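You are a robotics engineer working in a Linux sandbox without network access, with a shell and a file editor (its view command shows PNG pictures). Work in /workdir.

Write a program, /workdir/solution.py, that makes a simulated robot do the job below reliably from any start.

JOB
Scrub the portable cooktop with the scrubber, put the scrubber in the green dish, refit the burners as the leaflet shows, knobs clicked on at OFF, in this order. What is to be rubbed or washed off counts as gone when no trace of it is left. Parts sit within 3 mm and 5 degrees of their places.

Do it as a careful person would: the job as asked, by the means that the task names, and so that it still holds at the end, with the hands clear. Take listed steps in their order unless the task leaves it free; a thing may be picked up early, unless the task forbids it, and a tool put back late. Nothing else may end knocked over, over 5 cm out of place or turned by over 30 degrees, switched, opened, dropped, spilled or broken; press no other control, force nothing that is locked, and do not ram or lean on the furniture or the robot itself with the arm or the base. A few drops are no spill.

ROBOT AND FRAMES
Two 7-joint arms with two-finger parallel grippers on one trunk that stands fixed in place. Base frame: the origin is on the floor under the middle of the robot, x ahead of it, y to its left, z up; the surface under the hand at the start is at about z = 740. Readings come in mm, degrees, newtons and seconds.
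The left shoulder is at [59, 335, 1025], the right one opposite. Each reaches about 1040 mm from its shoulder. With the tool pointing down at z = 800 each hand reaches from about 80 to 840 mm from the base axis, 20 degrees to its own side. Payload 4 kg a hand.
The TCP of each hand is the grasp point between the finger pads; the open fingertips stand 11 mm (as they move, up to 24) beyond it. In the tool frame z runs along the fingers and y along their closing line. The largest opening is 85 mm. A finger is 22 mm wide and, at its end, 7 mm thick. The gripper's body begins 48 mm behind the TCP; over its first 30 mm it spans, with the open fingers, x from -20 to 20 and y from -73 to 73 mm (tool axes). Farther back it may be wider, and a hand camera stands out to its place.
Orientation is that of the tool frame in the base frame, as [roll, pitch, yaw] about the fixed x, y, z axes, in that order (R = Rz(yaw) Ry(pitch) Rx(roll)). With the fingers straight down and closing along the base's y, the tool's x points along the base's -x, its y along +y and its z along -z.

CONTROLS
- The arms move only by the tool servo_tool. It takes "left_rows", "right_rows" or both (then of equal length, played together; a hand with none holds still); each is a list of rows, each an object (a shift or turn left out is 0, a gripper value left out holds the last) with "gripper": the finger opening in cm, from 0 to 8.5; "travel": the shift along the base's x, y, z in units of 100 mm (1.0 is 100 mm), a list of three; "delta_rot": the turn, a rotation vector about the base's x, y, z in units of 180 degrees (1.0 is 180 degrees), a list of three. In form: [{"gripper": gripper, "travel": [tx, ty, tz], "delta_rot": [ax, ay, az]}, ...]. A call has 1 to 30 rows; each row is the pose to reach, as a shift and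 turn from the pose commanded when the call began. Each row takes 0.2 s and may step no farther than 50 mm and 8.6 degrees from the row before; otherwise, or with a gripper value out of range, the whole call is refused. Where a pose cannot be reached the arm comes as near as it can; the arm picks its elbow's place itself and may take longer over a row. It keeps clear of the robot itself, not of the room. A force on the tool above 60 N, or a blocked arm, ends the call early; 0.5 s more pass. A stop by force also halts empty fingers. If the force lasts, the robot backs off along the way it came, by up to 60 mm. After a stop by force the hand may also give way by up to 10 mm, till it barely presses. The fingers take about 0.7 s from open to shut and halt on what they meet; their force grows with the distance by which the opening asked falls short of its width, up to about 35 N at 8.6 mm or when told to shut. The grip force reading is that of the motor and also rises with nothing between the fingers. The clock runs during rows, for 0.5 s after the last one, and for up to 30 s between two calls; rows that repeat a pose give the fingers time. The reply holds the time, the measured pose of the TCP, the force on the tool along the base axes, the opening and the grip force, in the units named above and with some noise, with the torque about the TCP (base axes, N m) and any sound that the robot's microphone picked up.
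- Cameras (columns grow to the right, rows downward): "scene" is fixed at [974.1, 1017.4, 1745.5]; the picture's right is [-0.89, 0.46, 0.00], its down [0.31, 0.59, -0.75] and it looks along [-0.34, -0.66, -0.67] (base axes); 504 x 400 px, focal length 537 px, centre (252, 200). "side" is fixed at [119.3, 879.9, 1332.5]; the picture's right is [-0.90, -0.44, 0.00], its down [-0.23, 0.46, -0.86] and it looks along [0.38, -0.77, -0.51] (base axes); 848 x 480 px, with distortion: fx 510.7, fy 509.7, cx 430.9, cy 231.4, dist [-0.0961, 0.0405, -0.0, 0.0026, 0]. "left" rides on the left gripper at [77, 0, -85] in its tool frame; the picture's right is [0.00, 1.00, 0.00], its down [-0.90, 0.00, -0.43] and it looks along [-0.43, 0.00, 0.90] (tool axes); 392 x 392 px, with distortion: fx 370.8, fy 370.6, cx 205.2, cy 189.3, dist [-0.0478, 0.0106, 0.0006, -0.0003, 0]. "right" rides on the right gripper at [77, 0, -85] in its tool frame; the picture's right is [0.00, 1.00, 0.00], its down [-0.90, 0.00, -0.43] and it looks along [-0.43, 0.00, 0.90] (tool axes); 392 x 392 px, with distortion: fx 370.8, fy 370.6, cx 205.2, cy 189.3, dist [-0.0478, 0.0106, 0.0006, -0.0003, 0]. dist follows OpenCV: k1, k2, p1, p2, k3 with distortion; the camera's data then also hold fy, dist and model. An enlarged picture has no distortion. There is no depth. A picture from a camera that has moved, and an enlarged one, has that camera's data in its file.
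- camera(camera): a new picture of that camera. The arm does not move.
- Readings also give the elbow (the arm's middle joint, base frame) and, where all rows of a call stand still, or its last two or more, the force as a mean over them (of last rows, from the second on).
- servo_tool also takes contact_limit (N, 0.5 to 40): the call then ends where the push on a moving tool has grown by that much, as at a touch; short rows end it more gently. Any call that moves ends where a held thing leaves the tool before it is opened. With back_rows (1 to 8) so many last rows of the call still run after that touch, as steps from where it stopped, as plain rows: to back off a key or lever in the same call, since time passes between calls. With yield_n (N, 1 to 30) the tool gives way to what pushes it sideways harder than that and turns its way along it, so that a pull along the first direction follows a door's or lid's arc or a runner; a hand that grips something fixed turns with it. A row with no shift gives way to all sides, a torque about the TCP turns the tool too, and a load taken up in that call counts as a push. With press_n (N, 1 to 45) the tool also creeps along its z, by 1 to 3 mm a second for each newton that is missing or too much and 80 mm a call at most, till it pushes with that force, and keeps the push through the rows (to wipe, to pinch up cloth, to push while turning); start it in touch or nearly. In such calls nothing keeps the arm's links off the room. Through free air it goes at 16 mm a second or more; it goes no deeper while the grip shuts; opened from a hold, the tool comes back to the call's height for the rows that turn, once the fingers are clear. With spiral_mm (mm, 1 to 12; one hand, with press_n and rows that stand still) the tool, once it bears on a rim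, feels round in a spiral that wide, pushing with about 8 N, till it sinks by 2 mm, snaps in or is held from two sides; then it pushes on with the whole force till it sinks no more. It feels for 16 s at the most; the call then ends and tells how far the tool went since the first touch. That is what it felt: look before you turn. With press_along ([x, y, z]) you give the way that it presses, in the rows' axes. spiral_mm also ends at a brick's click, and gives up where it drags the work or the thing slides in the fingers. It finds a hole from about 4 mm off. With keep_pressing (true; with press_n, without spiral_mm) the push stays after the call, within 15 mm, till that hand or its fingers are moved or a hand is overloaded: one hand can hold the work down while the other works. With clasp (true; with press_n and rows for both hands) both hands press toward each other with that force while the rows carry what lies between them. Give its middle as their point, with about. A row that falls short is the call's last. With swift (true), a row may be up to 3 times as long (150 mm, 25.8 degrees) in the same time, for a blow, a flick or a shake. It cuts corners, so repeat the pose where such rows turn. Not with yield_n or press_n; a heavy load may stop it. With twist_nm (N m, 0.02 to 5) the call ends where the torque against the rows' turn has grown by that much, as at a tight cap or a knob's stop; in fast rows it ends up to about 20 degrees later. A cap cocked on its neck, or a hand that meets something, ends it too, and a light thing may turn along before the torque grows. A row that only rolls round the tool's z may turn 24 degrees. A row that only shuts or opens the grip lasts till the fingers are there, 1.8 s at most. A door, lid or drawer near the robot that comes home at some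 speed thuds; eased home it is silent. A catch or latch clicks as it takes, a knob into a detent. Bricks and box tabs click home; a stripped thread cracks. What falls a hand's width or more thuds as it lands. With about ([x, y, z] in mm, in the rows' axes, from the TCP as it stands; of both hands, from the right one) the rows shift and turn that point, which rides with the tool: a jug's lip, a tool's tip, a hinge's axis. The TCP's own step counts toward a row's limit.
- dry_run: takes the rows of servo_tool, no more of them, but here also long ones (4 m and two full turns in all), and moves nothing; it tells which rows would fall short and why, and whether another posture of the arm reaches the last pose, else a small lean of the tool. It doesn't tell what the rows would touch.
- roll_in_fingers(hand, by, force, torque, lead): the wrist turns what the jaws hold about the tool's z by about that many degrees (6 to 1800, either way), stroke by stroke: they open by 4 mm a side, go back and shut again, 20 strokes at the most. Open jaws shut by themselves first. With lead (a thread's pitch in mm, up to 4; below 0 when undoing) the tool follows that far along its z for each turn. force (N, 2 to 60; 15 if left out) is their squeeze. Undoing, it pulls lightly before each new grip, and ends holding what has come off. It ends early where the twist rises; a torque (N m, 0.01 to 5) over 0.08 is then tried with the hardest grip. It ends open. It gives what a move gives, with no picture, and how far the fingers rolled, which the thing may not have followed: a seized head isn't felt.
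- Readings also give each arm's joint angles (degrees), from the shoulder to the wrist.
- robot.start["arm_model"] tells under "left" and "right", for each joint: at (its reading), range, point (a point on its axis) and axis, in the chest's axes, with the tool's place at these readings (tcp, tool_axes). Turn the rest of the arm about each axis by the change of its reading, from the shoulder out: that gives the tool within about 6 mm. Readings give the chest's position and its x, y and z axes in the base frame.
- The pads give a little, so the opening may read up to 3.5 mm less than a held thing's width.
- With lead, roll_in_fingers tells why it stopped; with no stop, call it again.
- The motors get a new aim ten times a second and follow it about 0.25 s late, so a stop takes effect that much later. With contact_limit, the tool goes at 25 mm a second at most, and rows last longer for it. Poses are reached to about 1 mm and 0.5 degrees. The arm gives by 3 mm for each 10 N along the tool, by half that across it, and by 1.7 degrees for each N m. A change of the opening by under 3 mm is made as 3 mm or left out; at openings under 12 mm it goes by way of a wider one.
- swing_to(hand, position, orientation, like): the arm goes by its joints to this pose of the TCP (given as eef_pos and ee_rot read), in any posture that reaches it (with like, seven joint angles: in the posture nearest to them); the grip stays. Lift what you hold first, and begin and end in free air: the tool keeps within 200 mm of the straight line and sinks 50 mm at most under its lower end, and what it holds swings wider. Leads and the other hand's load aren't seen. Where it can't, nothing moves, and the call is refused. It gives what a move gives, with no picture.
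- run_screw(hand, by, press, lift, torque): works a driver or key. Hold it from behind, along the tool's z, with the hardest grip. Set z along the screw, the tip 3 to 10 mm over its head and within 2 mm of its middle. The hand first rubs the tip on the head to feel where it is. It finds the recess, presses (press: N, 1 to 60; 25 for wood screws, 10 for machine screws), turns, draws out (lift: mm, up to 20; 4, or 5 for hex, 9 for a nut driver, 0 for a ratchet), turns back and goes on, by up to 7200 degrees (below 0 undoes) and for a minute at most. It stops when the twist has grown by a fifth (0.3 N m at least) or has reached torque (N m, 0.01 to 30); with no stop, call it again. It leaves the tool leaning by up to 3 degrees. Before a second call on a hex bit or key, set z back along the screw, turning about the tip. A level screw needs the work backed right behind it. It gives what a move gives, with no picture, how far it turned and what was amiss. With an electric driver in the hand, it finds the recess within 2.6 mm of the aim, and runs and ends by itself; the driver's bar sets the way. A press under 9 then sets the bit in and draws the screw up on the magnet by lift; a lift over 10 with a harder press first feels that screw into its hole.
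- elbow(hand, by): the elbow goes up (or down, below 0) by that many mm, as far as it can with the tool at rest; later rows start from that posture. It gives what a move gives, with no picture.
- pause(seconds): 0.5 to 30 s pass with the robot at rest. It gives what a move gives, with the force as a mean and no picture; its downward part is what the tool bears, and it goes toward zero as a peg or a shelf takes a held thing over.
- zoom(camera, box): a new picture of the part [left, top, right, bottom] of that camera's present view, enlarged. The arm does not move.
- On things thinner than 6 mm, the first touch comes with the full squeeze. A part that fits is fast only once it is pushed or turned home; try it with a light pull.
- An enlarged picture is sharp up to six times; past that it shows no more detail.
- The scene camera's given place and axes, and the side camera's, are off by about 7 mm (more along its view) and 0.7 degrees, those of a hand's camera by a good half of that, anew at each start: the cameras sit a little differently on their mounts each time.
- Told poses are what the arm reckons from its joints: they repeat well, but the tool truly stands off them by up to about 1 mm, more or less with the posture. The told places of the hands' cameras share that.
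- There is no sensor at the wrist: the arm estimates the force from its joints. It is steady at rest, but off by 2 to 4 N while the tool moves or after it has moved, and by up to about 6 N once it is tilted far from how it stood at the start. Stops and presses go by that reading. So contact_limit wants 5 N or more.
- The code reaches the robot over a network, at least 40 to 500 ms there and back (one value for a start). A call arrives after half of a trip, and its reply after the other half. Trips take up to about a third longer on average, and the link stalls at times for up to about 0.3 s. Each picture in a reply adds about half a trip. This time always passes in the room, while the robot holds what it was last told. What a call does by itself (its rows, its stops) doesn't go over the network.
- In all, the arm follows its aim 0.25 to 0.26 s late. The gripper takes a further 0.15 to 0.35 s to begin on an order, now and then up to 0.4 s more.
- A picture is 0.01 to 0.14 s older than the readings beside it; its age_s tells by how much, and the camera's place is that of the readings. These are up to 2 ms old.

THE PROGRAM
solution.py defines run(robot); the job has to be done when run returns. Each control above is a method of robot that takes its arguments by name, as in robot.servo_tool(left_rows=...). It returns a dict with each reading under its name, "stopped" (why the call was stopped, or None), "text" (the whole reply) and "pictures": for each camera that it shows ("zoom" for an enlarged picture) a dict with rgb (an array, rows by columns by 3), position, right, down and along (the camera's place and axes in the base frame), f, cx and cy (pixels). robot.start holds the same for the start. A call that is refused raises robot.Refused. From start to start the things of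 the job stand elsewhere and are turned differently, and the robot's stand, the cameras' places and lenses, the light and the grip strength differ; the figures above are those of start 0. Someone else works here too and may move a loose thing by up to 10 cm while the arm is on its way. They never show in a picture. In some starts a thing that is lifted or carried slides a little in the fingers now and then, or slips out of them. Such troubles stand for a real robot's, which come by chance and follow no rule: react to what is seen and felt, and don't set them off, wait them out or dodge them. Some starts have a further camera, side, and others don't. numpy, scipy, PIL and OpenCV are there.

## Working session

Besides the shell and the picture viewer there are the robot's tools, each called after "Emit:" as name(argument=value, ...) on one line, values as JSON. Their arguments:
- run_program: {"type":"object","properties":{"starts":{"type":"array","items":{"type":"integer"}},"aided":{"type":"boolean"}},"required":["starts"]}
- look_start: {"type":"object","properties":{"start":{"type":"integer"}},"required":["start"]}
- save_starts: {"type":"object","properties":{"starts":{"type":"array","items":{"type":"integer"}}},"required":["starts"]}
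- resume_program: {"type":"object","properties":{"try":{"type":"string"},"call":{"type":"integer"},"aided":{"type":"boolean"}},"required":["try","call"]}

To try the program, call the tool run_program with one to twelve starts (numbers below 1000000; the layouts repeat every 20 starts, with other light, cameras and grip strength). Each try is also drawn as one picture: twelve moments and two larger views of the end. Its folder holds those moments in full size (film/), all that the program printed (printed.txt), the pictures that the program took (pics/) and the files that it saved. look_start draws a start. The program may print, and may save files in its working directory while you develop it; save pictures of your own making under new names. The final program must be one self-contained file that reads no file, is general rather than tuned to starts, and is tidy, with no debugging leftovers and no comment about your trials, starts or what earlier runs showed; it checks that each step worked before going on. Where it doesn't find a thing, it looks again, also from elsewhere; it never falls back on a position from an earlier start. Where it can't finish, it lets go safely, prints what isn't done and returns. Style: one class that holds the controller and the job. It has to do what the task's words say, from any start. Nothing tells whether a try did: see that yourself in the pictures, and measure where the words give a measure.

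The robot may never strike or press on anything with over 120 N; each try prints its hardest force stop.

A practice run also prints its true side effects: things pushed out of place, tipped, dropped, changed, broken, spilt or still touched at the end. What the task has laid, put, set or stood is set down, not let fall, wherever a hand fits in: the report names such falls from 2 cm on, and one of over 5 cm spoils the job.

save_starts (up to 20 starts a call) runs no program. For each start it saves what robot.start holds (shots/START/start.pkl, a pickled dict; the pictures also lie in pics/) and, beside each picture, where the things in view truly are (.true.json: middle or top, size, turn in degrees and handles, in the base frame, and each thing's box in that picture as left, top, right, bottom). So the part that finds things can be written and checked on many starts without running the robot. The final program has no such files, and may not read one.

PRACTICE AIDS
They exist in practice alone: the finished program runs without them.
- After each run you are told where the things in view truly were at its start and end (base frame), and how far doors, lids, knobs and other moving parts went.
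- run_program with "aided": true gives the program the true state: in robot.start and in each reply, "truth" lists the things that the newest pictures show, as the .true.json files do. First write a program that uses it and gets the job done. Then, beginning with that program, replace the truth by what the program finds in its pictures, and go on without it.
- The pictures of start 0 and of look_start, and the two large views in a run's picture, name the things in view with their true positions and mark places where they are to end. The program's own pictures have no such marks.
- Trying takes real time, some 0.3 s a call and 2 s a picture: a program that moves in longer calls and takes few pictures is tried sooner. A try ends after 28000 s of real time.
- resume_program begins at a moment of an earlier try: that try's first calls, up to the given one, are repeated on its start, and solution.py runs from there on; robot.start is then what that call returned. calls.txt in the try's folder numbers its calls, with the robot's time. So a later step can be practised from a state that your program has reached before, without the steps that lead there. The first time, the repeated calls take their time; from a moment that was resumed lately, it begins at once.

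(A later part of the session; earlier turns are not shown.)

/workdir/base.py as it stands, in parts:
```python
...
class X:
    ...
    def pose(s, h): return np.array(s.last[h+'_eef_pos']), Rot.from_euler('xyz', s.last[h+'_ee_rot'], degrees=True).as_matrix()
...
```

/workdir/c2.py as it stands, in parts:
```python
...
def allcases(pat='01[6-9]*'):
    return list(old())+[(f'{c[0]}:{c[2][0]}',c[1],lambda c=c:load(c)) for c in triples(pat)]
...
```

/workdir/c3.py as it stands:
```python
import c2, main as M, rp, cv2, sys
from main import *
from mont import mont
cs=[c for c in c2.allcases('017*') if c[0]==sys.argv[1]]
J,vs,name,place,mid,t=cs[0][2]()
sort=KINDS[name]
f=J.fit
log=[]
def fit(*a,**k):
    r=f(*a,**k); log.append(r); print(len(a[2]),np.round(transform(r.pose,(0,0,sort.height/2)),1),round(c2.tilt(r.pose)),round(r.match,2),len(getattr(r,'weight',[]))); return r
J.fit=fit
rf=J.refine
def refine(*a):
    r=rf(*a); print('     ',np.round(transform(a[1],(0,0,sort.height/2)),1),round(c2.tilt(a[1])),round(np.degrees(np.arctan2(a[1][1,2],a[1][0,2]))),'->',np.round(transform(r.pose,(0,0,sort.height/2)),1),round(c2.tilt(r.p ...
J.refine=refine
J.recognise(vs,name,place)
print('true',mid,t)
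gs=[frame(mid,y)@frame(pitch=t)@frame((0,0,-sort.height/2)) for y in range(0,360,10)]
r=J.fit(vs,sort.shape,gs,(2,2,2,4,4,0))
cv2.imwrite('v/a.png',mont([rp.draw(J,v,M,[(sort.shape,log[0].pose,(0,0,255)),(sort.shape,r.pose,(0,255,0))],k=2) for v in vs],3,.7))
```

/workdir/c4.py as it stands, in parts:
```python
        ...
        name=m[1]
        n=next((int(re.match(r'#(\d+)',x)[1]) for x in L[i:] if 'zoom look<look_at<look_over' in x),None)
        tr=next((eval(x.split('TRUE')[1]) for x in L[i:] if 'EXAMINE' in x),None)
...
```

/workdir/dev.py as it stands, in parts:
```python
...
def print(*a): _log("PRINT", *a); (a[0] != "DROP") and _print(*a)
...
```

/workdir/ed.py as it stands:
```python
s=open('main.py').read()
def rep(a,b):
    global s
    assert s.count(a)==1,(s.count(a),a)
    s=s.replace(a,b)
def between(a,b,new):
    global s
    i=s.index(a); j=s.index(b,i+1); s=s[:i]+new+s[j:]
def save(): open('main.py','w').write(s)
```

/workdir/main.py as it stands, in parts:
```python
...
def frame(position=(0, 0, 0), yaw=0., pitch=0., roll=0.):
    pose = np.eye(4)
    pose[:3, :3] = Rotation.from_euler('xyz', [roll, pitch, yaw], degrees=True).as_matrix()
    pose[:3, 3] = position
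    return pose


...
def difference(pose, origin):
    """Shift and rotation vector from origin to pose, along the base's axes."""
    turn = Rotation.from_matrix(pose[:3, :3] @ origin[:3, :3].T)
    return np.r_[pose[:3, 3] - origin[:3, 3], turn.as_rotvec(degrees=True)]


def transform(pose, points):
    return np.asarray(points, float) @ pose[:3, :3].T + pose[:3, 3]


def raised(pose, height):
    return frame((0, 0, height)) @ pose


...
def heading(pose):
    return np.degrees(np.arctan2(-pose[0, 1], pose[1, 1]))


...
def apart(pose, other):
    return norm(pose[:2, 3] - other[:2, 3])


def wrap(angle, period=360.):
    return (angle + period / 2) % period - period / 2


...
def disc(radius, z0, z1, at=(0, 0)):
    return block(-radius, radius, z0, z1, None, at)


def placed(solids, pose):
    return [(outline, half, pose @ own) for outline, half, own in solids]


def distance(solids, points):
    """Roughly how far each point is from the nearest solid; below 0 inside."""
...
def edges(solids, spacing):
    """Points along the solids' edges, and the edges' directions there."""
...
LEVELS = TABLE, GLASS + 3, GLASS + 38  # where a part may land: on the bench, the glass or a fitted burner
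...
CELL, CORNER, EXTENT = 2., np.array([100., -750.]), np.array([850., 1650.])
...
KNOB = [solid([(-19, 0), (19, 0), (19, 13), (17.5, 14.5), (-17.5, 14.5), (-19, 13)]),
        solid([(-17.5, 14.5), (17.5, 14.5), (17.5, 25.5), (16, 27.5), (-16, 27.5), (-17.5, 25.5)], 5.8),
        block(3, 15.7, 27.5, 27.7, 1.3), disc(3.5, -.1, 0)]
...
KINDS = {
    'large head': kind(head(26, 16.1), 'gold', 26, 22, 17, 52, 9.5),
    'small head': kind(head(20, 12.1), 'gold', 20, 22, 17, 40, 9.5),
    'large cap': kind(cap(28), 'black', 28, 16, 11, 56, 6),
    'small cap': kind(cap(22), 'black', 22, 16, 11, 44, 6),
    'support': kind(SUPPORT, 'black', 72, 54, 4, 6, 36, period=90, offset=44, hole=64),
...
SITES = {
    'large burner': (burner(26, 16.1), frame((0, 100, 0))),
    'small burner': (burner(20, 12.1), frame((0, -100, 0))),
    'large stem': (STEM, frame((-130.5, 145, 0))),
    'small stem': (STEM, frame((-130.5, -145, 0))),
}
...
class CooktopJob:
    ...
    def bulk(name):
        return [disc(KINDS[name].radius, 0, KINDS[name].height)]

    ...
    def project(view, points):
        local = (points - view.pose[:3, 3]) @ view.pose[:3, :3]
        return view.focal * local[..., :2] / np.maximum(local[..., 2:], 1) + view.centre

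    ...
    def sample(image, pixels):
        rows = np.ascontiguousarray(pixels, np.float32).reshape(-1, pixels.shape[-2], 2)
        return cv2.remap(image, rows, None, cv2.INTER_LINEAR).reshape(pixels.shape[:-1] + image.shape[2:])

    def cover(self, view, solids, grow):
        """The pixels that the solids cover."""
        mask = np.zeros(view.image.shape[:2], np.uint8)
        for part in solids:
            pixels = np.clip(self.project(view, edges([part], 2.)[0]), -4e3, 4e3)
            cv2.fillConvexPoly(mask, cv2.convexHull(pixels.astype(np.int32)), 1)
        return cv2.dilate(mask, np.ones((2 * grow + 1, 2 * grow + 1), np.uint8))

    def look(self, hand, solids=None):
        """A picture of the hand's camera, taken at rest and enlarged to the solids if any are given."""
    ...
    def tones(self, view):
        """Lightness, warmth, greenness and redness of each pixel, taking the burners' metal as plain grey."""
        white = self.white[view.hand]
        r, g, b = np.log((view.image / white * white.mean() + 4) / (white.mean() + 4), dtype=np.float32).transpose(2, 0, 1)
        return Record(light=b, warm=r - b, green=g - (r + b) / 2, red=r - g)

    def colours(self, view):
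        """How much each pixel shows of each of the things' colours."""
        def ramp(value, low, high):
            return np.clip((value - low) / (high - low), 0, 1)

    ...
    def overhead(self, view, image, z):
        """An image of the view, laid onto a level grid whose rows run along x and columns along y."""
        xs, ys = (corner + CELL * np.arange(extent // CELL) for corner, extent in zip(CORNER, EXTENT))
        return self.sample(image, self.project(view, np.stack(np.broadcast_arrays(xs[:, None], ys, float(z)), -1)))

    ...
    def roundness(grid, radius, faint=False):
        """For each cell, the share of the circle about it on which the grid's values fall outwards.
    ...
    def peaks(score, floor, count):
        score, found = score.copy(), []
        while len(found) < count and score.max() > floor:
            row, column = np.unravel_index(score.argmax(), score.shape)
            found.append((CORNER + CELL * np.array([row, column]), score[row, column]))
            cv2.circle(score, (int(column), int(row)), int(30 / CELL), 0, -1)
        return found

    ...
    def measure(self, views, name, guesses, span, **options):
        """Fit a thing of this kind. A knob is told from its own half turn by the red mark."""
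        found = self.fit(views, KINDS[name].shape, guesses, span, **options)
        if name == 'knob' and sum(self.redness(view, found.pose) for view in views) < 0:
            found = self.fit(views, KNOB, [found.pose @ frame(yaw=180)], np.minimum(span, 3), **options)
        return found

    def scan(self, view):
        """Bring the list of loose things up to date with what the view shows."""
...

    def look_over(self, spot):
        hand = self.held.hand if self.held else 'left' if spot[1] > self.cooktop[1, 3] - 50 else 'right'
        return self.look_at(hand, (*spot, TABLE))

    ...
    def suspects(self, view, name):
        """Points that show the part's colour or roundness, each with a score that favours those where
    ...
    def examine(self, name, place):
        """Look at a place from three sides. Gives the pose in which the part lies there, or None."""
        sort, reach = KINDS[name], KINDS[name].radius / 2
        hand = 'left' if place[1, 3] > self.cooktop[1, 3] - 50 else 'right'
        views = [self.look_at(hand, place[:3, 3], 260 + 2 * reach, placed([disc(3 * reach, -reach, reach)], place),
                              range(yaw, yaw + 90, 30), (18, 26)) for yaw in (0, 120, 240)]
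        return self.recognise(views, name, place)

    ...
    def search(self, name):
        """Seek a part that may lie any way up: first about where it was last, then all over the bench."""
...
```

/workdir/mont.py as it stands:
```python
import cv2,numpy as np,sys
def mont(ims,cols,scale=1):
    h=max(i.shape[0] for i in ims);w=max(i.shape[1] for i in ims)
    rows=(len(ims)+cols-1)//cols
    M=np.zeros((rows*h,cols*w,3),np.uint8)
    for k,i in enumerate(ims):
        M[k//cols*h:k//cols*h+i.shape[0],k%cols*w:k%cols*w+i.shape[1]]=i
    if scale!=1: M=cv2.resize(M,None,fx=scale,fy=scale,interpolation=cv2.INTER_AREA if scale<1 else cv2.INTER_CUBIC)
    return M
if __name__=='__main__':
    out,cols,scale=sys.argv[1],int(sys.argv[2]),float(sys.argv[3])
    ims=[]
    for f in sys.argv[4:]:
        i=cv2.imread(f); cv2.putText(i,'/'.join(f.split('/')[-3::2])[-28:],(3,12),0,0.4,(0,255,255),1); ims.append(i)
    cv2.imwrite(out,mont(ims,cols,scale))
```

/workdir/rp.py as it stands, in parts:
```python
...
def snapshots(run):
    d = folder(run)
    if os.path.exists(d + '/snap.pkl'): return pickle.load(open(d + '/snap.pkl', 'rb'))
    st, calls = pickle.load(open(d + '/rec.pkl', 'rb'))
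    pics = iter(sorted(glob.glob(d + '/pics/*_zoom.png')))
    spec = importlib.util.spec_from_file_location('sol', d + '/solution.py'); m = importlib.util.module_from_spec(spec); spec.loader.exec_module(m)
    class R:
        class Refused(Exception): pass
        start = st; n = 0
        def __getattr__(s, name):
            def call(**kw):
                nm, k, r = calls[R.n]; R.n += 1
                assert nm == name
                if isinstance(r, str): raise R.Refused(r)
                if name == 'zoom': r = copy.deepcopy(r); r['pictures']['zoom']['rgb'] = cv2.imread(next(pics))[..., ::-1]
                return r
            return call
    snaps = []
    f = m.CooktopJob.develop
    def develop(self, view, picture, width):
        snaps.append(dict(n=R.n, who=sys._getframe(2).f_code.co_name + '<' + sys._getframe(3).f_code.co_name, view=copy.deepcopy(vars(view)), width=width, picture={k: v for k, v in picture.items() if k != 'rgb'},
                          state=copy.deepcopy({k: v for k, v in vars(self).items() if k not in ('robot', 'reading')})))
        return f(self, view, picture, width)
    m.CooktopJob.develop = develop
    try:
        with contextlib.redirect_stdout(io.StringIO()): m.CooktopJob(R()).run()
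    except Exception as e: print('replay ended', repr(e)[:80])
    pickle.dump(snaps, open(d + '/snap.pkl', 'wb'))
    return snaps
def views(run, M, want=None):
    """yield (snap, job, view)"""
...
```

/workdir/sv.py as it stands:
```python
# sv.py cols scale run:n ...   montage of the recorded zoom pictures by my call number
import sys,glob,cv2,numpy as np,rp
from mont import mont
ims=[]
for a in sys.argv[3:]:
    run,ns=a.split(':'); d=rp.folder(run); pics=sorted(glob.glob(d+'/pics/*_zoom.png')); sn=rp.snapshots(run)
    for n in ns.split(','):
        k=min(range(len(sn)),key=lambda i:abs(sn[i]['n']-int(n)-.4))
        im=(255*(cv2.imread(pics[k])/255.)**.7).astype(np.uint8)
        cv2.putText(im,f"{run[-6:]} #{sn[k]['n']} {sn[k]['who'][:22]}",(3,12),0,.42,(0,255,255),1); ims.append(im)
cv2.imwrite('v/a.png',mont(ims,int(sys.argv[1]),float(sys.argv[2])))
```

```bash
cd /workdir; for r in runs/018_*; do echo == $r; grep -E "EXAMINE|REFUSED|PRINT DROP|did not|no longer" $r/log.txt | sed -E 's/play<//; s/, /,/g; s/  +/ /g; s/PRINT //' | cut -c1-170 | head -17; done
```

```text
== runs/018_start23
DROP scrubber 2 15 [ 527. -280. 914.]
 EXAMINE scrubber [ 536. -392. 764.] True [ 535.1 -392.6 766.7] tilt 1 match 0.59 col 0.92 TRUE [([535.0,-392.0,766.0],0)]
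DROP scrubber 2 10 [511. -90. 914.]
 EXAMINE scrubber [506. 10. 828.] True [507.6 11.7 825.7] tilt 1 match 0.61 col 0.94 TRUE [([508.0,12.0,825.0],0)]
DROP large head 0 15 [424. 362. 903.]
 EXAMINE large head [428. 402. 753.] True [429.1 400.5 755.5] tilt 0 match 0.78 col 0.89 TRUE [([429.0,400.0,755.0],0)]
fit the large head on the large burner: the fingers did not close on the large head as they should
 EXAMINE large head [482. 392. 753.] True [483.5 391. 755. ] tilt 0 match 0.73 col 0.89 TRUE [([484.0,391.0,755.0],0)]
DROP small cap 5 15 [ 391. -146. 901.]
 EXAMINE small cap [ 402. -238. 750.] True [ 404.5 -237.6 751.9] tilt 0 match 0.77 col 0.99 TRUE [([404.0,-238.0,752.0],0)]
DROP support 2 13 [ 353. -239. 934.]
 EXAMINE support [ 314. -300. 769.] True [ 314.8 -298.8 771.2] tilt 0 match 0.7 col 0.41 TRUE [([348.0,113.0,830.0],0),([315.0,-299.0,771.0],0)]
DROP knob 1 20 [503. 281. 914.]
 EXAMINE knob [506. 334. 756.] True [505.9 333. 757.6] tilt 1 match 0.55 col 1.56 TRUE [([541.0,415.0,758.0],0),([506.0,333.0,758.0],0)]
== runs/018_start25
DROP scrubber 2 9 [453. -80. 913.]
 EXAMINE scrubber [354. -14. 828.] True [352.7 -14.2 827.3] tilt 0 match 0.65 col 0.94 TRUE [([353.0,-14.0,825.0],0)]
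DROP large cap 0 7 [486. 357. 899.]
 EXAMINE large cap [496. 396. 750.] True [495.9 395.5 752.1] tilt 0 match 0.83 col 0.97 TRUE [([496.0,395.0,752.0],0)]
DROP support 5 14 [441. 253. 934.]
 EXAMINE support [406. 204. 868.] False [428.3 234.6 855.5] tilt 46 match 0.0 col 0.59 TRUE [([400.0,346.0,804.0],31),([375.0,-220.0,771.0],0)]
 EXAMINE support [388. 326. 769.] True [400.1 346.3 804.2] tilt 31 match 0.69 col 0.59 TRUE [([400.0,346.0,804.0],31),([375.0,-220.0,771.0],0)]
DROP support 3 14 [430. -68. 934.]
 EXAMINE support [ 380. -182. 769.] True [ 379.6 -182.7 775.2] tilt 3 match 0.68 col 0.44 TRUE [([445.0,5.0,830.0],0),([380.0,-183.0,775.0],3)]
DROP knob 4 13 [461. 354. 914.]
 EXAMINE knob [454. 252. 820.] False [461.7 255.1 860.6] tilt 112 match 0.33 col 0.7 TRUE [([525.0,400.0,758.0],0),([693.0,376.0,754.0],0)]
 EXAMINE knob [528. 402. 756.] False [520. 400. 755.9] tilt 127 match 0.35 col 1.4 TRUE [([525.0,400.0,758.0],0),([693.0,376.0,754.0],0)]
 EXAMINE knob [490. 220. 820.] False [484.3 229.9 817.1] tilt 117 match 0.18 col 0.65 TRUE [([525.0,400.0,758.0],0),([693.0,376.0,754.0],0)]
 EXAMINE knob [526. 400. 756.] True [525.9 400.1 757.1] tilt 0 match 0.69 col 1.51 TRUE [([525.0,400.0,758.0],0),([693.0,376.0,754.0],0)]
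DROP knob 0 29 [683. 365. 914.]
 EXAMINE knob [696. 378. 756.] True [696.1 376.8 754.5] tilt 1 match 0.61 col 1.57 TRUE [([320.0,253.0,820.0],0),([696.0,376.0,754.0],0)]
== runs/018_start27
DROP large head 2 10 [535. 390. 903.]
 EXAMINE large head [546. 480. 753.] True [547.8 479.8 754.3] tilt 0 match 0.79 col 0.9 TRUE [([547.0,480.0,755.0],0)]
DROP small cap 0 9 [ 542. -224. 902.]
 EXAMINE small cap [ 542. -266. 750.] True [ 544. -264. 751.5] tilt 0 match 0.73 col 0.96 TRUE [([544.0,-264.0,752.0],0)]
DROP support 0 9 [ 470. -155. 934.]
 EXAMINE support [ 430. -216. 769.] True [ 430.6 -215.3 771.1] tilt 0 match 0.64 col 0.37 TRUE [([420.0,424.0,771.0],0),([431.0,-216.0,771.0],0)]
DROP knob 0 18 [624. 488. 914.]
 EXAMINE knob [640. 526. 756.] True [639.1 525.9 757. ] tilt 1 match 0.72 col 1.66 TRUE [([638.0,527.0,758.0],0),([376.0,245.0,820.0],0)]
== runs/018_start29
DROP scrubber 2 13 [ 526. -174. 914.]
 EXAMINE scrubber [ 536. -288. 764.] True [ 538.8 -292.6 762.4] tilt 114 match 0.64 col 0.61 TRUE [([539.0,-292.0,763.0],113)]
put the scrubber in the dish: the left arm did not get to where it was sent
put the scrubber in the dish: the left arm did not get to where it was sent
 EXAMINE scrubber [334. 114. 828.] True [330.8 115.7 826. ] tilt 0 match 0.58 col 0.95 TRUE [([331.0,115.0,825.0],0)]
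DROP large head 1 9 [465. 410. 903.]
 EXAMINE large head [470. 486. 753.] True [469.4 487. 754.2] tilt 1 match 0.67 col 0.9 TRUE [([470.0,487.0,755.0],0)]
DROP large cap 0 7 [468. 358. 899.]
 EXAMINE large cap [474. 394. 750.] True [473.2 394.4 751.4] tilt 0 match 0.74 col 0.94 TRUE [([473.0,394.0,752.0],0)]
DROP support 1 13 [400. 391. 934.]
 EXAMINE support [358. 446. 769.] True [357.8 445.6 770.5] tilt 0 match 0.67 col 0.36 TRUE [([358.0,446.0,771.0],0),([384.0,-214.0,771.0],0)]
DROP knob 14 29 [526. 269. 915.]
 EXAMINE knob [348. 258. 855.] False [335.6 252.2 845.3] tilt 97 match 0.29 col 1.4 TRUE [([673.0,169.0,761.0],31),([326.0,261.0,820.0],0)]
 EXAMINE knob [290. 268. 756.] False [289.8 272.8 827. ] tilt 98 match 0.28 col 0.2 TRUE [([673.0,169.0,761.0],31),([326.0,261.0,820.0],0)]
 EXAMINE knob [456. 258. 820.] False [450.4 262.2 866.1] tilt 113 match 0.3 col 0.79 TRUE [([673.0,169.0,761.0],31),([326.0,261.0,820.0],0)]
 EXAMINE knob [342. 274. 855.] False [331.8 264.7 820.9] tilt 47 match 0.0 col 1.38 TRUE [([673.0,169.0,761.0],31),([326.0,261.0,820.0],0)]
 EXAMINE knob [348. 250. 855.] False [339.4 242.1 829.2] tilt 103 match 0.0 col 0.58 TRUE [([673.0,169.0,761.0],31),([326.0,261.0,820.0],0)]
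== runs/018_start31
DROP scrubber 0 15 [ 650. -260. 913.]
 EXAMINE scrubber [ 666. -282. 764.] True [ 666.2 -283.1 762.8] tilt 3 match 0.52 col 0.94 TRUE [([666.0,-283.0,762.0],0)]
fit the large head on the large burner: the large head is no longer where it was
DROP small cap 1 9 [ 500. -124. 902.]
 EXAMINE small cap [ 492. -202. 750.] True [ 493.6 -200. 752. ] tilt 0 match 0.78 col 0.94 TRUE [([494.0,-200.0,752.0],0)]
DROP knob 2 18 [545. 447. 914.]
 EXAMINE knob [576. 470. 756.] True [575.8 470.6 757.4] tilt 0 match 0.65 col 1.73 TRUE [([576.0,471.0,758.0],0),([716.0,389.0,754.0],0)]
== runs/018_start34
DROP scrubber 0 9 [353. -80. 913.]
 EXAMINE scrubber [264. -16. 828.] True [257.8 -13.3 825.7] tilt 1 match 0.63 col 0.95 TRUE [([258.0,-14.0,825.0],0)]
 EXAMINE small head [ 460. -218. 753.] True [ 462.5 -215.7 755.1] tilt 0 match 0.79 col 0.85 TRUE [([462.0,-216.0,755.0],0)]
DROP large cap 2 7 [421. 235. 899.]
 EXAMINE large cap [432. 336. 750.] True [433.3 335.4 751.6] tilt 0 match 0.79 col 0.95 TRUE [([434.0,336.0,752.0],0)]
DROP small cap 2 9 [ 434. -190. 901.]
 EXAMINE small cap [ 454. -306. 750.] True [ 454.8 -305.2 752.2] tilt 0 match 0.79 col 0.96 TRUE [([454.0,-305.0,752.0],0)]
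fit the small cap on the small burner: the fingers did not close on the small cap as they should
 EXAMINE small cap [ 526. -292. 750.] True [ 525.3 -292.9 751.6] tilt 0 match 0.8 col 0.98 TRUE [([525.0,-293.0,752.0],0)]
DROP support 0 13 [ 380. -195. 934.]
 EXAMINE support [ 348. -266. 769.] True [ 347.7 -263.4 771. ] tilt 0 match 0.7 col 0.4 TRUE [([409.0,-36.0,830.0],0),([347.0,-264.0,771.0],0)]
DROP knob 14 26 [412. 134. 914.]
 EXAMINE knob [436. 128. 820.] False [436.2 129.1 831.1] tilt 123 match 0.17 col 0.53 TRUE [([525.0,122.0,754.0],131),([283.0,213.0,820.0],0)]
 EXAMINE knob [390. 122. 820.] False [391.2 119.8 816.5] tilt 96 match 0.2 col 0.83 TRUE [([525.0,122.0,754.0],131),([283.0,213.0,820.0],0)]
 EXAMINE knob [368. 162. 820.] False [355.8 168.4 821.6] tilt 73 match 0.22 col 0.69 TRUE [([525.0,122.0,754.0],131),([283.0,213.0,820.0],0)]
 EXAMINE knob [302. 220. 855.] False [300.9 225.6 860. ] tilt 106 match 0.28 col 0.86 TRUE [([525.0,122.0,754.0],131),([283.0,213.0,820.0],0)]
 EXAMINE knob [300. 202. 855.] False [282.8 213.3 819.6] tilt 4 match 0.69 col 1.51 TRUE [([525.0,122.0,754.0],131),([283.0,213.0,820.0],0)]
```

```bash
cd /workdir && cat > c5.py <<'E'
# all search pictures of a run from call n on: suspects near the true place
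import main as M, rp, glob, re, sys, numpy as np, cv2
from main import *
from mont import mont
run,name,n0,n1=sys.argv[1],sys.argv[2],int(sys.argv[3]),int(sys.argv[4]); mid=np.array(eval(sys.argv[5]))
ims=[]
for s,J,v in rp.views(run,M,lambda s:n0<=s['n']<=n1 and 'look_over' in s['who']):
    sus=sorted(J.suspects(v,name),key=lambda s:-s.score)
    k=[i for i,x in enumerate(sus) if norm(x.place[:2,3]-mid[:2])<15]
    print(s['n'],[(round(norm(x.place[:2,3]-mid[:2])),round(float(x.score),2)) for x in sus[:4]],'true rank',k[:1],[round(float(sus[i].score),2) for i in k[:1]])
    im=(255*(v.raw/255.)**.7).astype(np.uint8); p=J.project(v,mid).astype(int); cv2.circle(im,tuple(map(int,p)),25,(0,0,255),1); cv2.putText(im,str(s['n']),(3,12),0,.5,(0,255,255),1)
    if 0<p[0]<392 and 0<p[1]<392: ims.append(im)
cv2.imwrite('v/a.png',mont(ims[:4],4,1.))
E
grep -n "DROP knob" -B1 runs/018_start29/log.txt | cut -c1-40; python c5.py 018_start29 knob 390 510 "(673,169,761)"
```

```text
420-#382 756.9 play<jaws<_dropping l 1 [
421:PRINT DROP knob 14 29 [526. 269. 915
419 [(241, 1.1), (208, 1.05), (213, 1.03), (408, 1.01)] true rank [] []
422 [(130, 0.37), (138, 0.25), (126, 0.23), (173, 0.08)] true rank [] []
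425 [(151, 2.06), (269, 0.91), (287, 0.85), (145, 0.78)] true rank [] []
428 [(163, 0.71), (191, 0.68), (153, 0.66), (128, 0.65)] true rank [] []
431 [(276, 0.93), (207, 0.66), (246, 0.65), (180, 0.54)] true rank [] []
434 [(189, 0.79), (207, 0.71), (233, 0.52), (198, 0.49)] true rank [] []
440 [(226, 0.18), (133, -0.05), (202, -0.08), (148, -0.08)] true rank [] []
443 [(213, 1.0), (241, 0.7), (171, 0.64), (161, 0.39)] true rank [] []
446 [(299, 0.17), (594, 0.06), (286, -0.26), (290, -0.32)] true rank [] []
449 [(308, 0.06), (326, 0.05), (331, 0.05), (331, -0.11)] true rank [] []
487 [(342, 1.15), (389, 1.05), (360, 0.89), (392, 0.88)] true rank [] []
490 [(367, 0.92), (417, 0.91), (377, 0.83), (449, 0.77)] true rank [] []
495 [(301, 0.84), (274, 0.45), (285, 0.3), (246, 0.27)] true rank [] []
500 [(333, 1.46), (427, 0.85), (450, 0.78), (420, 0.75)] true rank [] []
503 [(347, 0.84), (375, 0.59), (189, 0.3), (364, 0.13)] true rank [] []
508 [(194, 0.8), (387, -0.03), (291, -0.06), (323, -0.09)] true rank [] []
```

View /workdir/v/a.png

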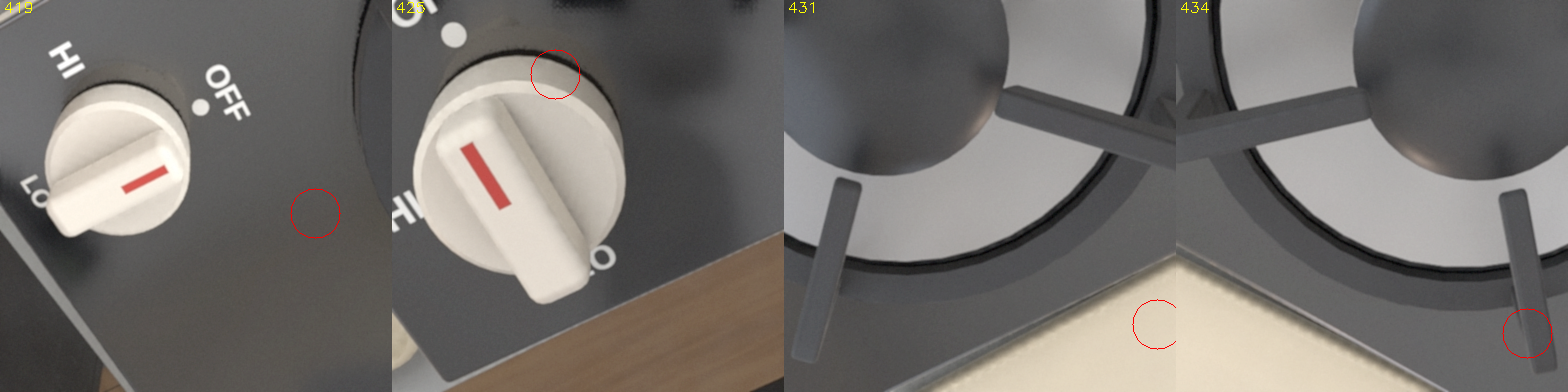

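```bash
cd /workdir && ls runs/018_start29/pics | grep zoom.png | wc -l; python -c "
import rp; print(len(rp.snapshots('018_start29')))"; ls runs/018_start29/pics | grep zoom.png | sed -n '1,3p;70,74p' ; ls runs/018_start29/pics | grep zoom.png | tail -3; ls runs/018_start29/pics | grep zoom.png | cut -d_ -f1 | sort -n | tr '\n' ' ' | cut -c1-1500
```

```text
227
227
006_zoom.png
010_zoom.png
014_zoom.png
355_zoom.png
364_zoom.png
370_zoom.png
373_zoom.png
379_zoom.png
990_zoom.png
995_zoom.png
998_zoom.png
006 010 014 017 022 026 030 038 041 046 050 054 058 061 066 071 084 087 091 095 098 102 114 126 153 156 159 163 176 182 185 189 192 195 200 206 213 218 222 233 238 241 244 253 259 263 267 277 282 285 288 297 303 308 313 319 325 331 335 345 349 352 355 364 370 373 379 383 389 395 401 405 411 418 422 426 436 439 442 446 450 453 457 461 464 467 471 474 477 480 483 486 492 495 499 502 507 510 513 518 521 524 528 531 534 542 545 550 555 558 564 569 574 577 580 583 590 593 599 604 607 612 617 622 625 631 636 639 642 645 648 651 656 662 667 670 673 680 683 686 689 694 697 700 704 707 710 714 717 720 723 726 731 736 741 744 747 752 755 759 763 766 769 773 776 779 787 790 795 800 803 808 813 818 821 825 828 835 838 843 848 851 856 861 866 869 875 880 883 886 889 892 895 900 905 910 913 916 924 927 930 933 937 940 943 947 950 953 957 960 963 966 969 974 979 984 987 990 995 998 1001 1006 1009 1012 1016 1019 1022 
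```

```bash
cd /workdir && sed -i "s|sorted(glob.glob(d + '/pics/\*_zoom.png'))|sorted(glob.glob(d + '/pics/*_zoom.png'), key=lambda p: int(p.split('/')[-1].split('_')[0]))|" rp.py && sed -i "s|sorted(glob.glob(d+'/pics/\*_zoom.png'))|sorted(glob.glob(d+'/pics/*_zoom.png'), key=lambda p: int(p.split('/')[-1].split('_')[0]))|" sv.py && python c5.py 018_start29 knob 380 455 "(673,169,761)"
```

```text
387 [(337, 1.72), (396, 1.21), (235, 1.1), (180, 0.99)] true rank [] []
419 [(182, 0.99), (223, 0.98), (255, 0.93), (182, 0.85)] true rank [4] [0.76]
422 [(347, 1.71), (180, 0.94), (215, 0.89), (256, 0.85)] true rank [] []
425 [(335, 1.67), (190, 1.19), (177, 1.05), (238, 1.02)] true rank [9] [0.7]
428 [(231, 1.17), (223, 1.12), (184, 1.1), (258, 0.83)] true rank [] []
431 [(180, 0.72), (257, 0.72), (214, 0.58), (102, 0.19)] true rank [] []
434 [(198, 0.55), (127, 0.1), (357, 0.09), (221, 0.09)] true rank [] []
440 [(230, 0.71), (257, 0.68), (253, 0.61), (307, 0.52)] true rank [] []
443 [(248, 0.55), (238, 0.28), (298, 0.28), (346, 0.23)] true rank [] []
446 [(300, 0.17), (272, -0.36), (273, -0.43), (333, -0.64)] true rank [] []
449 [(315, 0.5), (306, -0.11), (351, -0.52), (485, -0.57)] true rank [] []
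```

View /workdir/v/a.png

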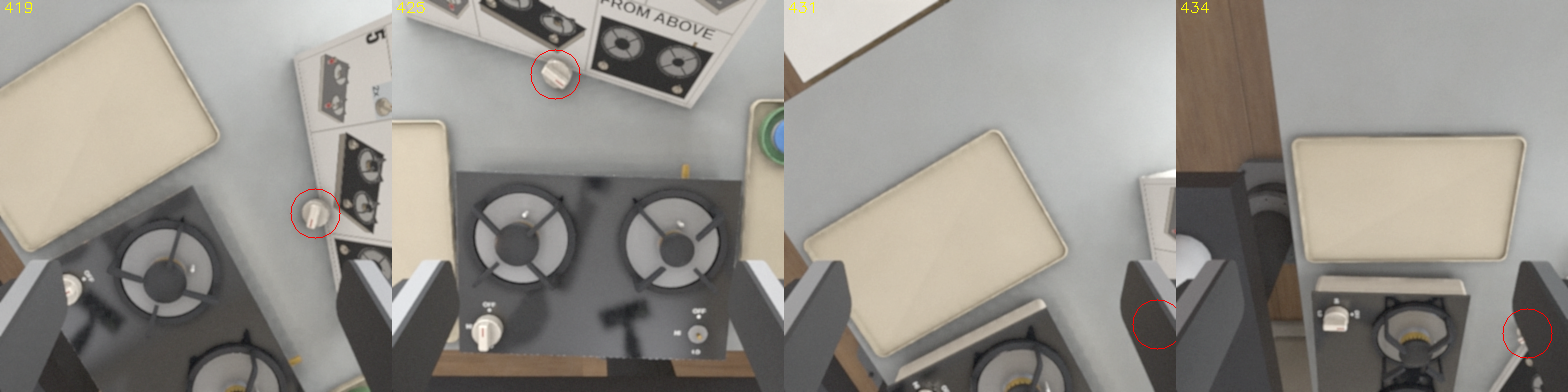

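```bash
cd /workdir && cat > c6.py <<'E'
import main as M, rp, glob, re, sys, numpy as np, cv2
from main import *
for d in sorted(glob.glob('runs/01[3578]*'))[::2]:
    try: s,J,v=next(rp.views(d[5:],M,lambda s:'prepare' in s['who'] or 'look_over' in s['who'] and s['view']['hand']=='left' and s['state']['cooktop'] is not None and s['state']['mount']['left'] is not M.MOUNT and abs(s['state']['white']['left'][0]-1)>1))
    except StopIteration: continue
    for s,J,v in rp.views(d[5:],M,lambda s:s['view']['hand']=='left' and abs(s['state']['white']['left'][0]-1)>1): break
    J.scan(v); t=J.tones(v); out=[]
    for k in J.loose:
        if k.name=='knob':
            m=J.cover(v,placed(KNOB,k.pose),0)>0
            out.append(np.round(np.percentile(t.light[m],[25,50,85]),2).tolist())
    def at(p): 
        px=J.project(v,p); ok=J.sample(v.free,px)>.99
        return np.round(np.percentile(J.sample(t.light,px)[ok],[50,95]),2).tolist() if ok.any() else None
    metal=np.concatenate([transform(J.cooktop@SITES[n][1],edges([disc(48,6,6.1)],3.)[0]) for n in ('large burner','small burner')])
    c=J.cooktop[:3,3]
    print(d[5:],'knob',out,'metal',at(metal),'table',at(np.array([[x,c[1]+540,740.] for x in range(400,700,10)])),'all',np.round(np.percentile(t.light,[50,90,99]),2))
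E
python c6.py 2>&1 | tail -20
```

```text
Traceback (most recent call last):
  File "/workdir/c6.py", line 4, in <module>
    try: s,J,v=next(rp.views(d[5:],M,lambda s:'prepare' in s['who'] or 'look_over' in s['who'] and s['view']['hand']=='left' and s['state']['cooktop'] is not None and s['state']['mount']['left'] is not M.MOUNT and abs(s['state']['white']['left'][0]-1)>1))
               ~~~~^^^^^^^^^^^^^^^^^^^^^^^^^^^^^^^^^^^^^^^^^^^^^^^^^^^^^^^^^^^^^^^^^^^^^^^^^^^^^^^^^^^^^^^^^^^^^^^^^^^^^^^^^^^^^^^^^^^^^^^^^^^^^^^^^^^^^^^^^^^^^^^^^^^^^^^^^^^^^^^^^^^^^^^^^^^^^^^^^^^^^^^^^^^^^^^^^^^^^^^^^^^^^^^^^^^^^^^^^^^^^^^^^^^^^^^^^^^^
  File "/workdir/rp.py", line 38, in views
    st = pickle.load(open(d + '/rec.pkl', 'rb'))[0]
                     ~~~~^^^^^^^^^^^^^^^^^^^^^^
FileNotFoundError: [Errno 2] No such file or directory: 'runs/013_start122/rec.pkl'
```

```bash
cd /workdir && sed -i '4,5d' c6.py && sed -i "s/^for d in .*/for d in [d for d in sorted(glob.glob('runs\/01[2358]*')) if glob.glob(d+'\/snap.pkl')]:/" c6.py && python c6.py 2>&1 | tail -30
```

```text
012_start108 knob [[0.17, 0.32, 0.54], [0.15, 0.36, 0.56]] metal [-0.0, 0.02] table [0.2, 0.25] all [0.13 0.4  0.53]
012_start109 knob [[0.05, 0.23, 0.43], [-0.05, 0.19, 0.51]] metal [-0.06, -0.05] table [0.1, 0.16] all [0.03 0.25 0.42]
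012_start110 knob [[0.2, 0.4, 0.57], [0.16, 0.37, 0.55]] metal None table [0.2, 0.28] all [0.17 0.5  0.61]
012_start111 knob [[0.12, 0.34, 0.54], [0.23, 0.42, 0.62]] metal [-0.1, -0.09] table [0.13, 0.15] all [0.1  0.39 0.48]
012_start123 knob [[0.07, 0.24, 0.43], [-0.1, 0.18, 0.45]] metal [-0.16, -0.12] table [0.08, 0.14] all [-0.01  0.24  0.43]
013_start112 knob [[0.16, 0.38, 0.63], [0.25, 0.42, 0.6]] metal [0.07, 0.08] table [0.28, 0.3] all [0.17 0.44 0.59]
013_start113 knob [[0.21, 0.28, 0.44], [0.02, 0.27, 0.46]] metal [-0.11, -0.08] table [0.11, 0.2] all [0.02 0.3  0.44]
013_start114 knob [[0.08, 0.24, 0.45], [0.17, 0.34, 0.55]] metal [-0.08, -0.06] table [0.14, 0.22] all [0.04 0.3  0.46]
013_start115 knob [[-0.03, 0.15, 0.37], [0.05, 0.23, 0.4]] metal [-0.15, -0.14] table [0.05, 0.09] all [-0.04  0.19  0.31]
013_start116 knob [[0.09, 0.3, 0.47], [0.07, 0.3, 0.63]] metal [-0.07, -0.04] table [0.16, 0.22] all [0.1  0.34 0.5 ]
013_start117 knob [[0.07, 0.23, 0.42], [0.08, 0.29, 0.45]] metal [-0.09, -0.07] table [0.09, 0.11] all [0.08 0.39 0.52]
013_start118 knob [[0.19, 0.29, 0.45], [0.06, 0.24, 0.45]] metal None table [0.11, 0.15] all [0.04 0.31 0.44]
013_start119 knob [[0.14, 0.3, 0.43], [0.05, 0.29, 0.46], [-0.15, 0.02, 0.37]] metal [-0.06, -0.05] table [0.16, 0.21] all [0.08 0.34 0.45]
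013_start120 knob [[0.27, 0.41, 0.55], [0.13, 0.38, 0.55]] metal [0.07, 0.07] table [0.25, 0.27] all [0.19 0.43 0.61]
013_start121 knob [[0.19, 0.33, 0.51], [0.24, 0.33, 0.52]] metal [-0.07, -0.05] table [0.16, 0.23] all [0.11 0.41 0.51]
013_start124 knob [[0.0, 0.2, 0.49], [0.09, 0.27, 0.47]] metal [-0.06, -0.05] table [0.11, 0.18] all [0.05 0.31 0.46]
015_start125 knob [[0.02, 0.23, 0.48], [0.06, 0.26, 0.56]] metal [-0.09, -0.06] table None all [-0.07  0.21  0.4 ]
015_start126 knob [[0.29, 0.37, 0.52], [0.14, 0.33, 0.5]] metal [-0.05, -0.02] table [0.18, 0.2] all [0.05 0.31 0.49]
015_start127 knob [[0.24, 0.41, 0.57], [0.14, 0.42, 0.61]] metal [-0.02, 0.02] table [0.22, 0.23] all [0.06 0.34 0.46]
015_start128 knob [[0.09, 0.31, 0.5], [0.09, 0.26, 0.5]] metal [-0.12, -0.06] table [0.12, 0.13] all [-0.03  0.26  0.41]
015_start129 knob [[0.08, 0.26, 0.44], [-0.02, 0.16, 0.51]] metal [-0.09, -0.05] table [0.14, 0.18] all [-0.01  0.19  0.34]
015_start130 knob [[0.12, 0.3, 0.47], [0.06, 0.25, 0.46]] metal [-0.1, -0.05] table [0.11, 0.15] all [-0.    0.27  0.43]
015_start138 knob [[0.15, 0.27, 0.42], [-0.02, 0.18, 0.44]] metal [-0.18, -0.16] table [0.09, 0.13] all [-0.1   0.16  0.32]
015_start142 knob [[0.29, 0.37, 0.54], [0.27, 0.4, 0.58]] metal [-0.05, -0.02] table [0.21, 0.24] all [0.04 0.34 0.48]
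018_start23 knob [[-0.04, 0.22, 0.49], [0.14, 0.25, 0.45], [-0.35, -0.24, -0.0]] metal [-0.15, -0.11] table [0.09, 0.1] all [-0.12  0.17  0.32]
018_start25 knob [[-0.04, 0.13, 0.46], [-0.0, 0.21, 0.56]] metal [-0.12, -0.1] table [0.12, 0.13] all [-0.1   0.18  0.37]
018_start27 knob [[0.11, 0.29, 0.48], [0.05, 0.3, 0.51]] metal [-0.16, -0.11] table [0.11, 0.13] all [-0.06  0.22  0.36]
018_start29 knob [[0.14, 0.37, 0.52], [0.0, 0.17, 0.62]] metal [-0.05, -0.03] table None all [0.01 0.25 0.41]
018_start31 knob [[0.16, 0.38, 0.57], [0.29, 0.46, 0.66]] metal [-0.07, -0.04] table [0.18, 0.21] all [0.07 0.34 0.49]
018_start34 knob [[-0.17, 0.03, 0.31], [-0.09, 0.15, 0.42], [-0.51, -0.4, -0.2]] metal [-0.25, -0.18] table None all [-0.19  0.11  0.41]
```

```bash
cd /workdir && python - <<'E'
import ed
ed.between("    def suspects(self, view, name):","    def examine(",'''    def suspects(self, view, name):
        """Points that show the part's colour or roundness, each with a score that favours those where
        nothing else is known to be and that are near to where the part was last."""
        sort, obstacles = KINDS[name], self.obstacles()
        known = [raised(thing.pose, KINDS[thing.name].waist) for thing in self.loose + self.fitted]
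        known = self.project(view, np.array(known + [self.cooktop @ pose for _, pose in SITES.values()])[:, :3, 3])
        images = self.tones(view).light, self.colours(view)[sort.colour], cv2.erode(view.free, np.ones((15, 15)))
        for level in LEVELS:
            light, colour, free = (self.overhead(view, image, level + sort.waist) for image in images)
            colour = VARIANT(colour) if name == 'knob' else colour
            inner, outer = (cv2.GaussianBlur(colour, (0, 0), share * sort.radius / CELL) for share in (.5, 1.2))
            blobs = 0 if sort.hole else 2 * (inner - outer)
            for xy, score in self.peaks((self.roundness(light, sort.radius, faint=True) + blobs) * free, .2, 30):
                place = frame((*xy, level + sort.height / 2))
                borne = abs(distance(obstacles, np.array([[*xy, level]]))[0]) < sort.radius / 2 + 3
                sight = np.linspace(place[:3, 3], view.pose[:3, 3], 60)
                if borne and xy[0] > 200 and distance(self.leaflet, sight).min() > 0:
                    gap = norm(known - self.project(view, sight[0]), axis=1).min() * norm(sight[-1] - sight[0]) / view.focal
                    yield Record(place=place, score=score * (.4 if gap < 15 + sort.radius / 4 else 1) - apart(place, self.last) / 300)

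''')
ed.save()
E
cat > c7.py <<'E'
import main as M, rp, glob, re, sys, numpy as np
from main import *
cases=[]
for d in sorted(glob.glob('runs/01[6-9]*')):
    L=open(d+'/log.txt').read().split('\n')
    for i,l in enumerate(L):
        if not re.match(r'PRINT .*: the knob slipped',l): continue
        end=next(j for j in range(i+1,len(L)) if L[j].startswith('PRINT') or 'EXAMINE' in L[j] and ' True ' in L[j])
        ns=[int(re.match(r'#(\d+)',x)[1]) for x in L[i:end] if 'zoom look<look_at<look_over' in x]
        tr=next((eval(x.split('TRUE')[1]) for x in L[i:] if 'EXAMINE' in x),None)
        vs=list(rp.views(d[5:],M,lambda s:s['n'] in ns)); J=vs[0][1]
        mid,t=min(tr,key=lambda t:norm(np.subtract(t[0],J.last[:3,3])[:2])+1e3*any(norm(np.subtract(t[0],o.pose[:3,3])[:2])<8 and o.name=='knob' and apart(o.pose,J.last)>30 for o in J.loose+J.fitted))
        cases.append((d[5:],mid,t,vs))
V={'plain':lambda c:c,'floor1':lambda c:np.maximum(c,1),'floor.9':lambda c:np.maximum(c,.9),'floor1x2':lambda c:2*np.maximum(c,1),'cube':lambda c:c**3/2,'floor1.2':lambda c:2*np.maximum(c,1.2)}
for run,mid,t,vs in cases:
    out=[]
    for k,f in V.items():
        M.VARIANT=f; r=[]
        for some in (vs[:1],vs[1:]):
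            sus=sorted([x for s,J,v in some for x in J.suspects(v,'knob')],key=lambda s:-s.score); u=[]
            for x in sus:
                if all(apart(x.place,y.place)>9.5 for y in u): u.append(x)
            if some: r.append(next((i for i,x in enumerate(u) if norm(x.place[:2,3]-mid[:2])<10),'-'))
        out.append(f'{k}:{r}')
    print(run,mid,t,*out)
E
python c7.py
```

```text
017_start21 [404.0, 384.0, 758.0] 0 plain:[0] floor1:[0] floor.9:[0] floor1x2:[0] cube:[1] floor1.2:[0]
017_start28 [577.0, 322.0, 758.0] 131 plain:[0] floor1:[0] floor.9:[0] floor1x2:[0] cube:[0] floor1.2:[0]
017_start28 [508.0, 136.0, 861.0] 100 plain:[5, 1] floor1:[0, 1] floor.9:['-', 1] floor1x2:['-', 1] cube:['-', 1] floor1.2:[0, 1]
018_start23 [506.0, 333.0, 758.0] 0 plain:[0] floor1:[0] floor.9:[0] floor1x2:[0] cube:[0] floor1.2:[0]
018_start25 [525.0, 400.0, 758.0] 0 plain:[1, 0] floor1:[0, 0] floor.9:[0, 0] floor1x2:[0, 0] cube:[0, 0] floor1.2:[0, 0]
018_start25 [696.0, 376.0, 754.0] 0 plain:[0] floor1:[0] floor.9:[0] floor1x2:[0] cube:[0] floor1.2:[0]
018_start27 [638.0, 527.0, 758.0] 0 plain:[0] floor1:[0] floor.9:[0] floor1x2:[0] cube:[0] floor1.2:[0]
018_start29 [673.0, 169.0, 761.0] 31 plain:['-', 13] floor1:['-', 0] floor.9:['-', 0] floor1x2:['-', 0] cube:['-', 4] floor1.2:['-', 0]
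018_start31 [576.0, 471.0, 758.0] 0 plain:[0] floor1:[0] floor.9:[0] floor1x2:[0] cube:[1] floor1.2:[0]
018_start34 [525.0, 122.0, 754.0] 131 plain:['-', 0] floor1:['-', 0] floor.9:['-', 0] floor1x2:['-', 0] cube:['-', 1] floor1.2:['-', 0]
```

```bash
cd /workdir && python - <<'E'
import ed
ed.rep("""            colour = VARIANT(colour) if name == 'knob' else colour
""","")
ed.rep("'white': ramp(t.light, -.6, .9) * 2.5,","'white': ramp(t.light, 0, .6),")
ed.rep("""        colours = self.colours(view)
        body = placed""","""        colours = self.colours(view)
        colours['white'] = np.clip(self.tones(view).light, -.6, .9) / .6  # a knob's shaded side counts too
        body = placed""")
ed.between("    def search(self, name):","    # ------------------------------------------------------------ taking",'''    def search(self, name):
        """Seek a part that may lie any way up: first about where it was last, then all over the bench."""
        def promise(suspect):
            return suspect.score - .6 * sum(apart(suspect.place, place) < KINDS[name].radius / 2 for place in self.tried)

        self.loose = [thing for thing in self.loose if thing.name != name or apart(thing.pose, self.last) > 30]
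        spots = self.spots(self.last)
        for some in (spots[:1], spots[1:]):
            suspects = [suspect for spot in some for suspect in self.suspects(self.look_over(spot), name)]
            for _ in range(min(3, len(suspects))):
                place = max(suspects, key=promise).place
                pose = self.examine(name, place)
                if pose is not None:
                    self.loose = [thing for thing in self.loose if apart(thing.pose, pose) > 20]
                    return Record(name=name, pose=pose)
                self.tried.append(place)
        self.doubt = 1
        raise RuntimeError(f'the {name} was not found')

''')
ed.rep("self.held, self.last, self.doubt = None, pose, 2","self.held, self.last, self.doubt, self.tried = None, pose, 2, []")
ed.rep("        self.doubt = 0\n\n    # ----","        self.doubt = 0\n        self.tried = []\n\n    # ----")
ed.rep("""        if upright:
            view = self.look(hand, placed(self.bulk(name), pose))
            found = self.measure([view], name, [pose], (6, 6, 6, 0, 0, 8 * (KINDS[name].period > 15)))
            if found.match < .45 or abs(wrap(heading(found.pose) - heading(pose))) > 20:
                raise RuntimeError(f'the {name} is no longer where it was')
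            pose = found.pose
        self.close_on""","""        view = self.look(hand, placed(self.bulk(name), pose))
        found = self.measure([view], name, [pose], (6, 6, 6, 0, 0, 8 * (KINDS[name].period > 15)))
        if found.match < (.45 if upright else .35) or norm(difference(found.pose, pose)[3:]) > 20:
            raise RuntimeError(f'the {name} is no longer where it was')
        pose = found.pose
        self.close_on""")
ed.save()
E
sed -i "s/allcases('017\*')/allcases('01[789]*')/" c3.py; python -c "
import c2
print([c[0] for c in c2.allcases('018_start25*') if 'knob' in c[1] and 'old' not in c[0]])"
```

```text
['018_start25:350', '018_start25:360', '018_start25:370', '018_start25:414', '018_start25:456']
```

```bash
cd /workdir && python c3.py 018_start25:360 | head -22
```

```text
      [531.2 403.7 760.4] 45 28 -> [531.2 403.8 759.5] 44 28 0.41 718
      [528.3 399.8 760. ] 23 0 -> [528.  400.  760.2] 16 7 0.43 732
      [533.3 401.7 761.7] 112 21 -> [532.4 402.9 759.8] 110 24 0.32 698
      [531.7 399.8 760.4] 45 0 -> [531.4 400.7 757.7] 42 6 0.44 723
      [528.2 402.2 760. ] 23 51 -> [527.6 402.2 760.7] 21 50 0.41 726
      [524.6 397.9 765.2] 23 -154 -> [524.8 398.5 760.8] 17 -131 0.4 736
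      [524.9 398.3 758.3] 23 -103 -> [525.8 399.  760.7] 12 -99 0.41 722
      [527.7 398.8 759.2] 23 -51 -> [526.7 398.9 759.9] 14 -58 0.32 721
      [529.7 403.5 755.7] 113 42 -> [530.1 404.1 757.3] 111 43 0.3 689
      [531.6 397.7 761.9] 45 -28 -> [531.2 398.  759.2] 41 -18 0.36 734
      [525.  399.  766.5] 45 -166 -> [524.2 398.5 765.5] 44 -163 0.3 702
      [527.6 399.5 762.8] 68 21 -> [527.5 399.4 763.1] 71 23 0.27 656
95 [531.4 400.7 757.7] 42 0.44 723
      [523.  402.3 754.3] 132 -179 -> [522.2 401.9 754.1] 130 -178 0.33 767
      [523.6 400.9 753.9] 133 -167 -> [522.6 400.9 753.7] 130 -167 0.31 792
24 [522.2 401.9 754.1] 130 0.33 767
      [520.1 400.1 755.1] 124 -176 -> [520.1 400.1 755.2] 125 -176 0.35 834
      [520.  400.2 755.1] 124 -176 -> [520.1 400.1 755.4] 125 -176 0.34 834
      [520.  400.2 755.1] 124 -177 -> [520.1 400.1 755.2] 125 -176 0.34 839
1 [520.1 400.1 755.2] 125 0.35 834
      [519.9 400.  755.5] 127 -178 -> [520.  400.  755.9] 127 -178 0.35 818
      [520.1 399.3 755.3] 128 -174 -> [519.9 399.6 755.7] 128 -176 0.35 809
```

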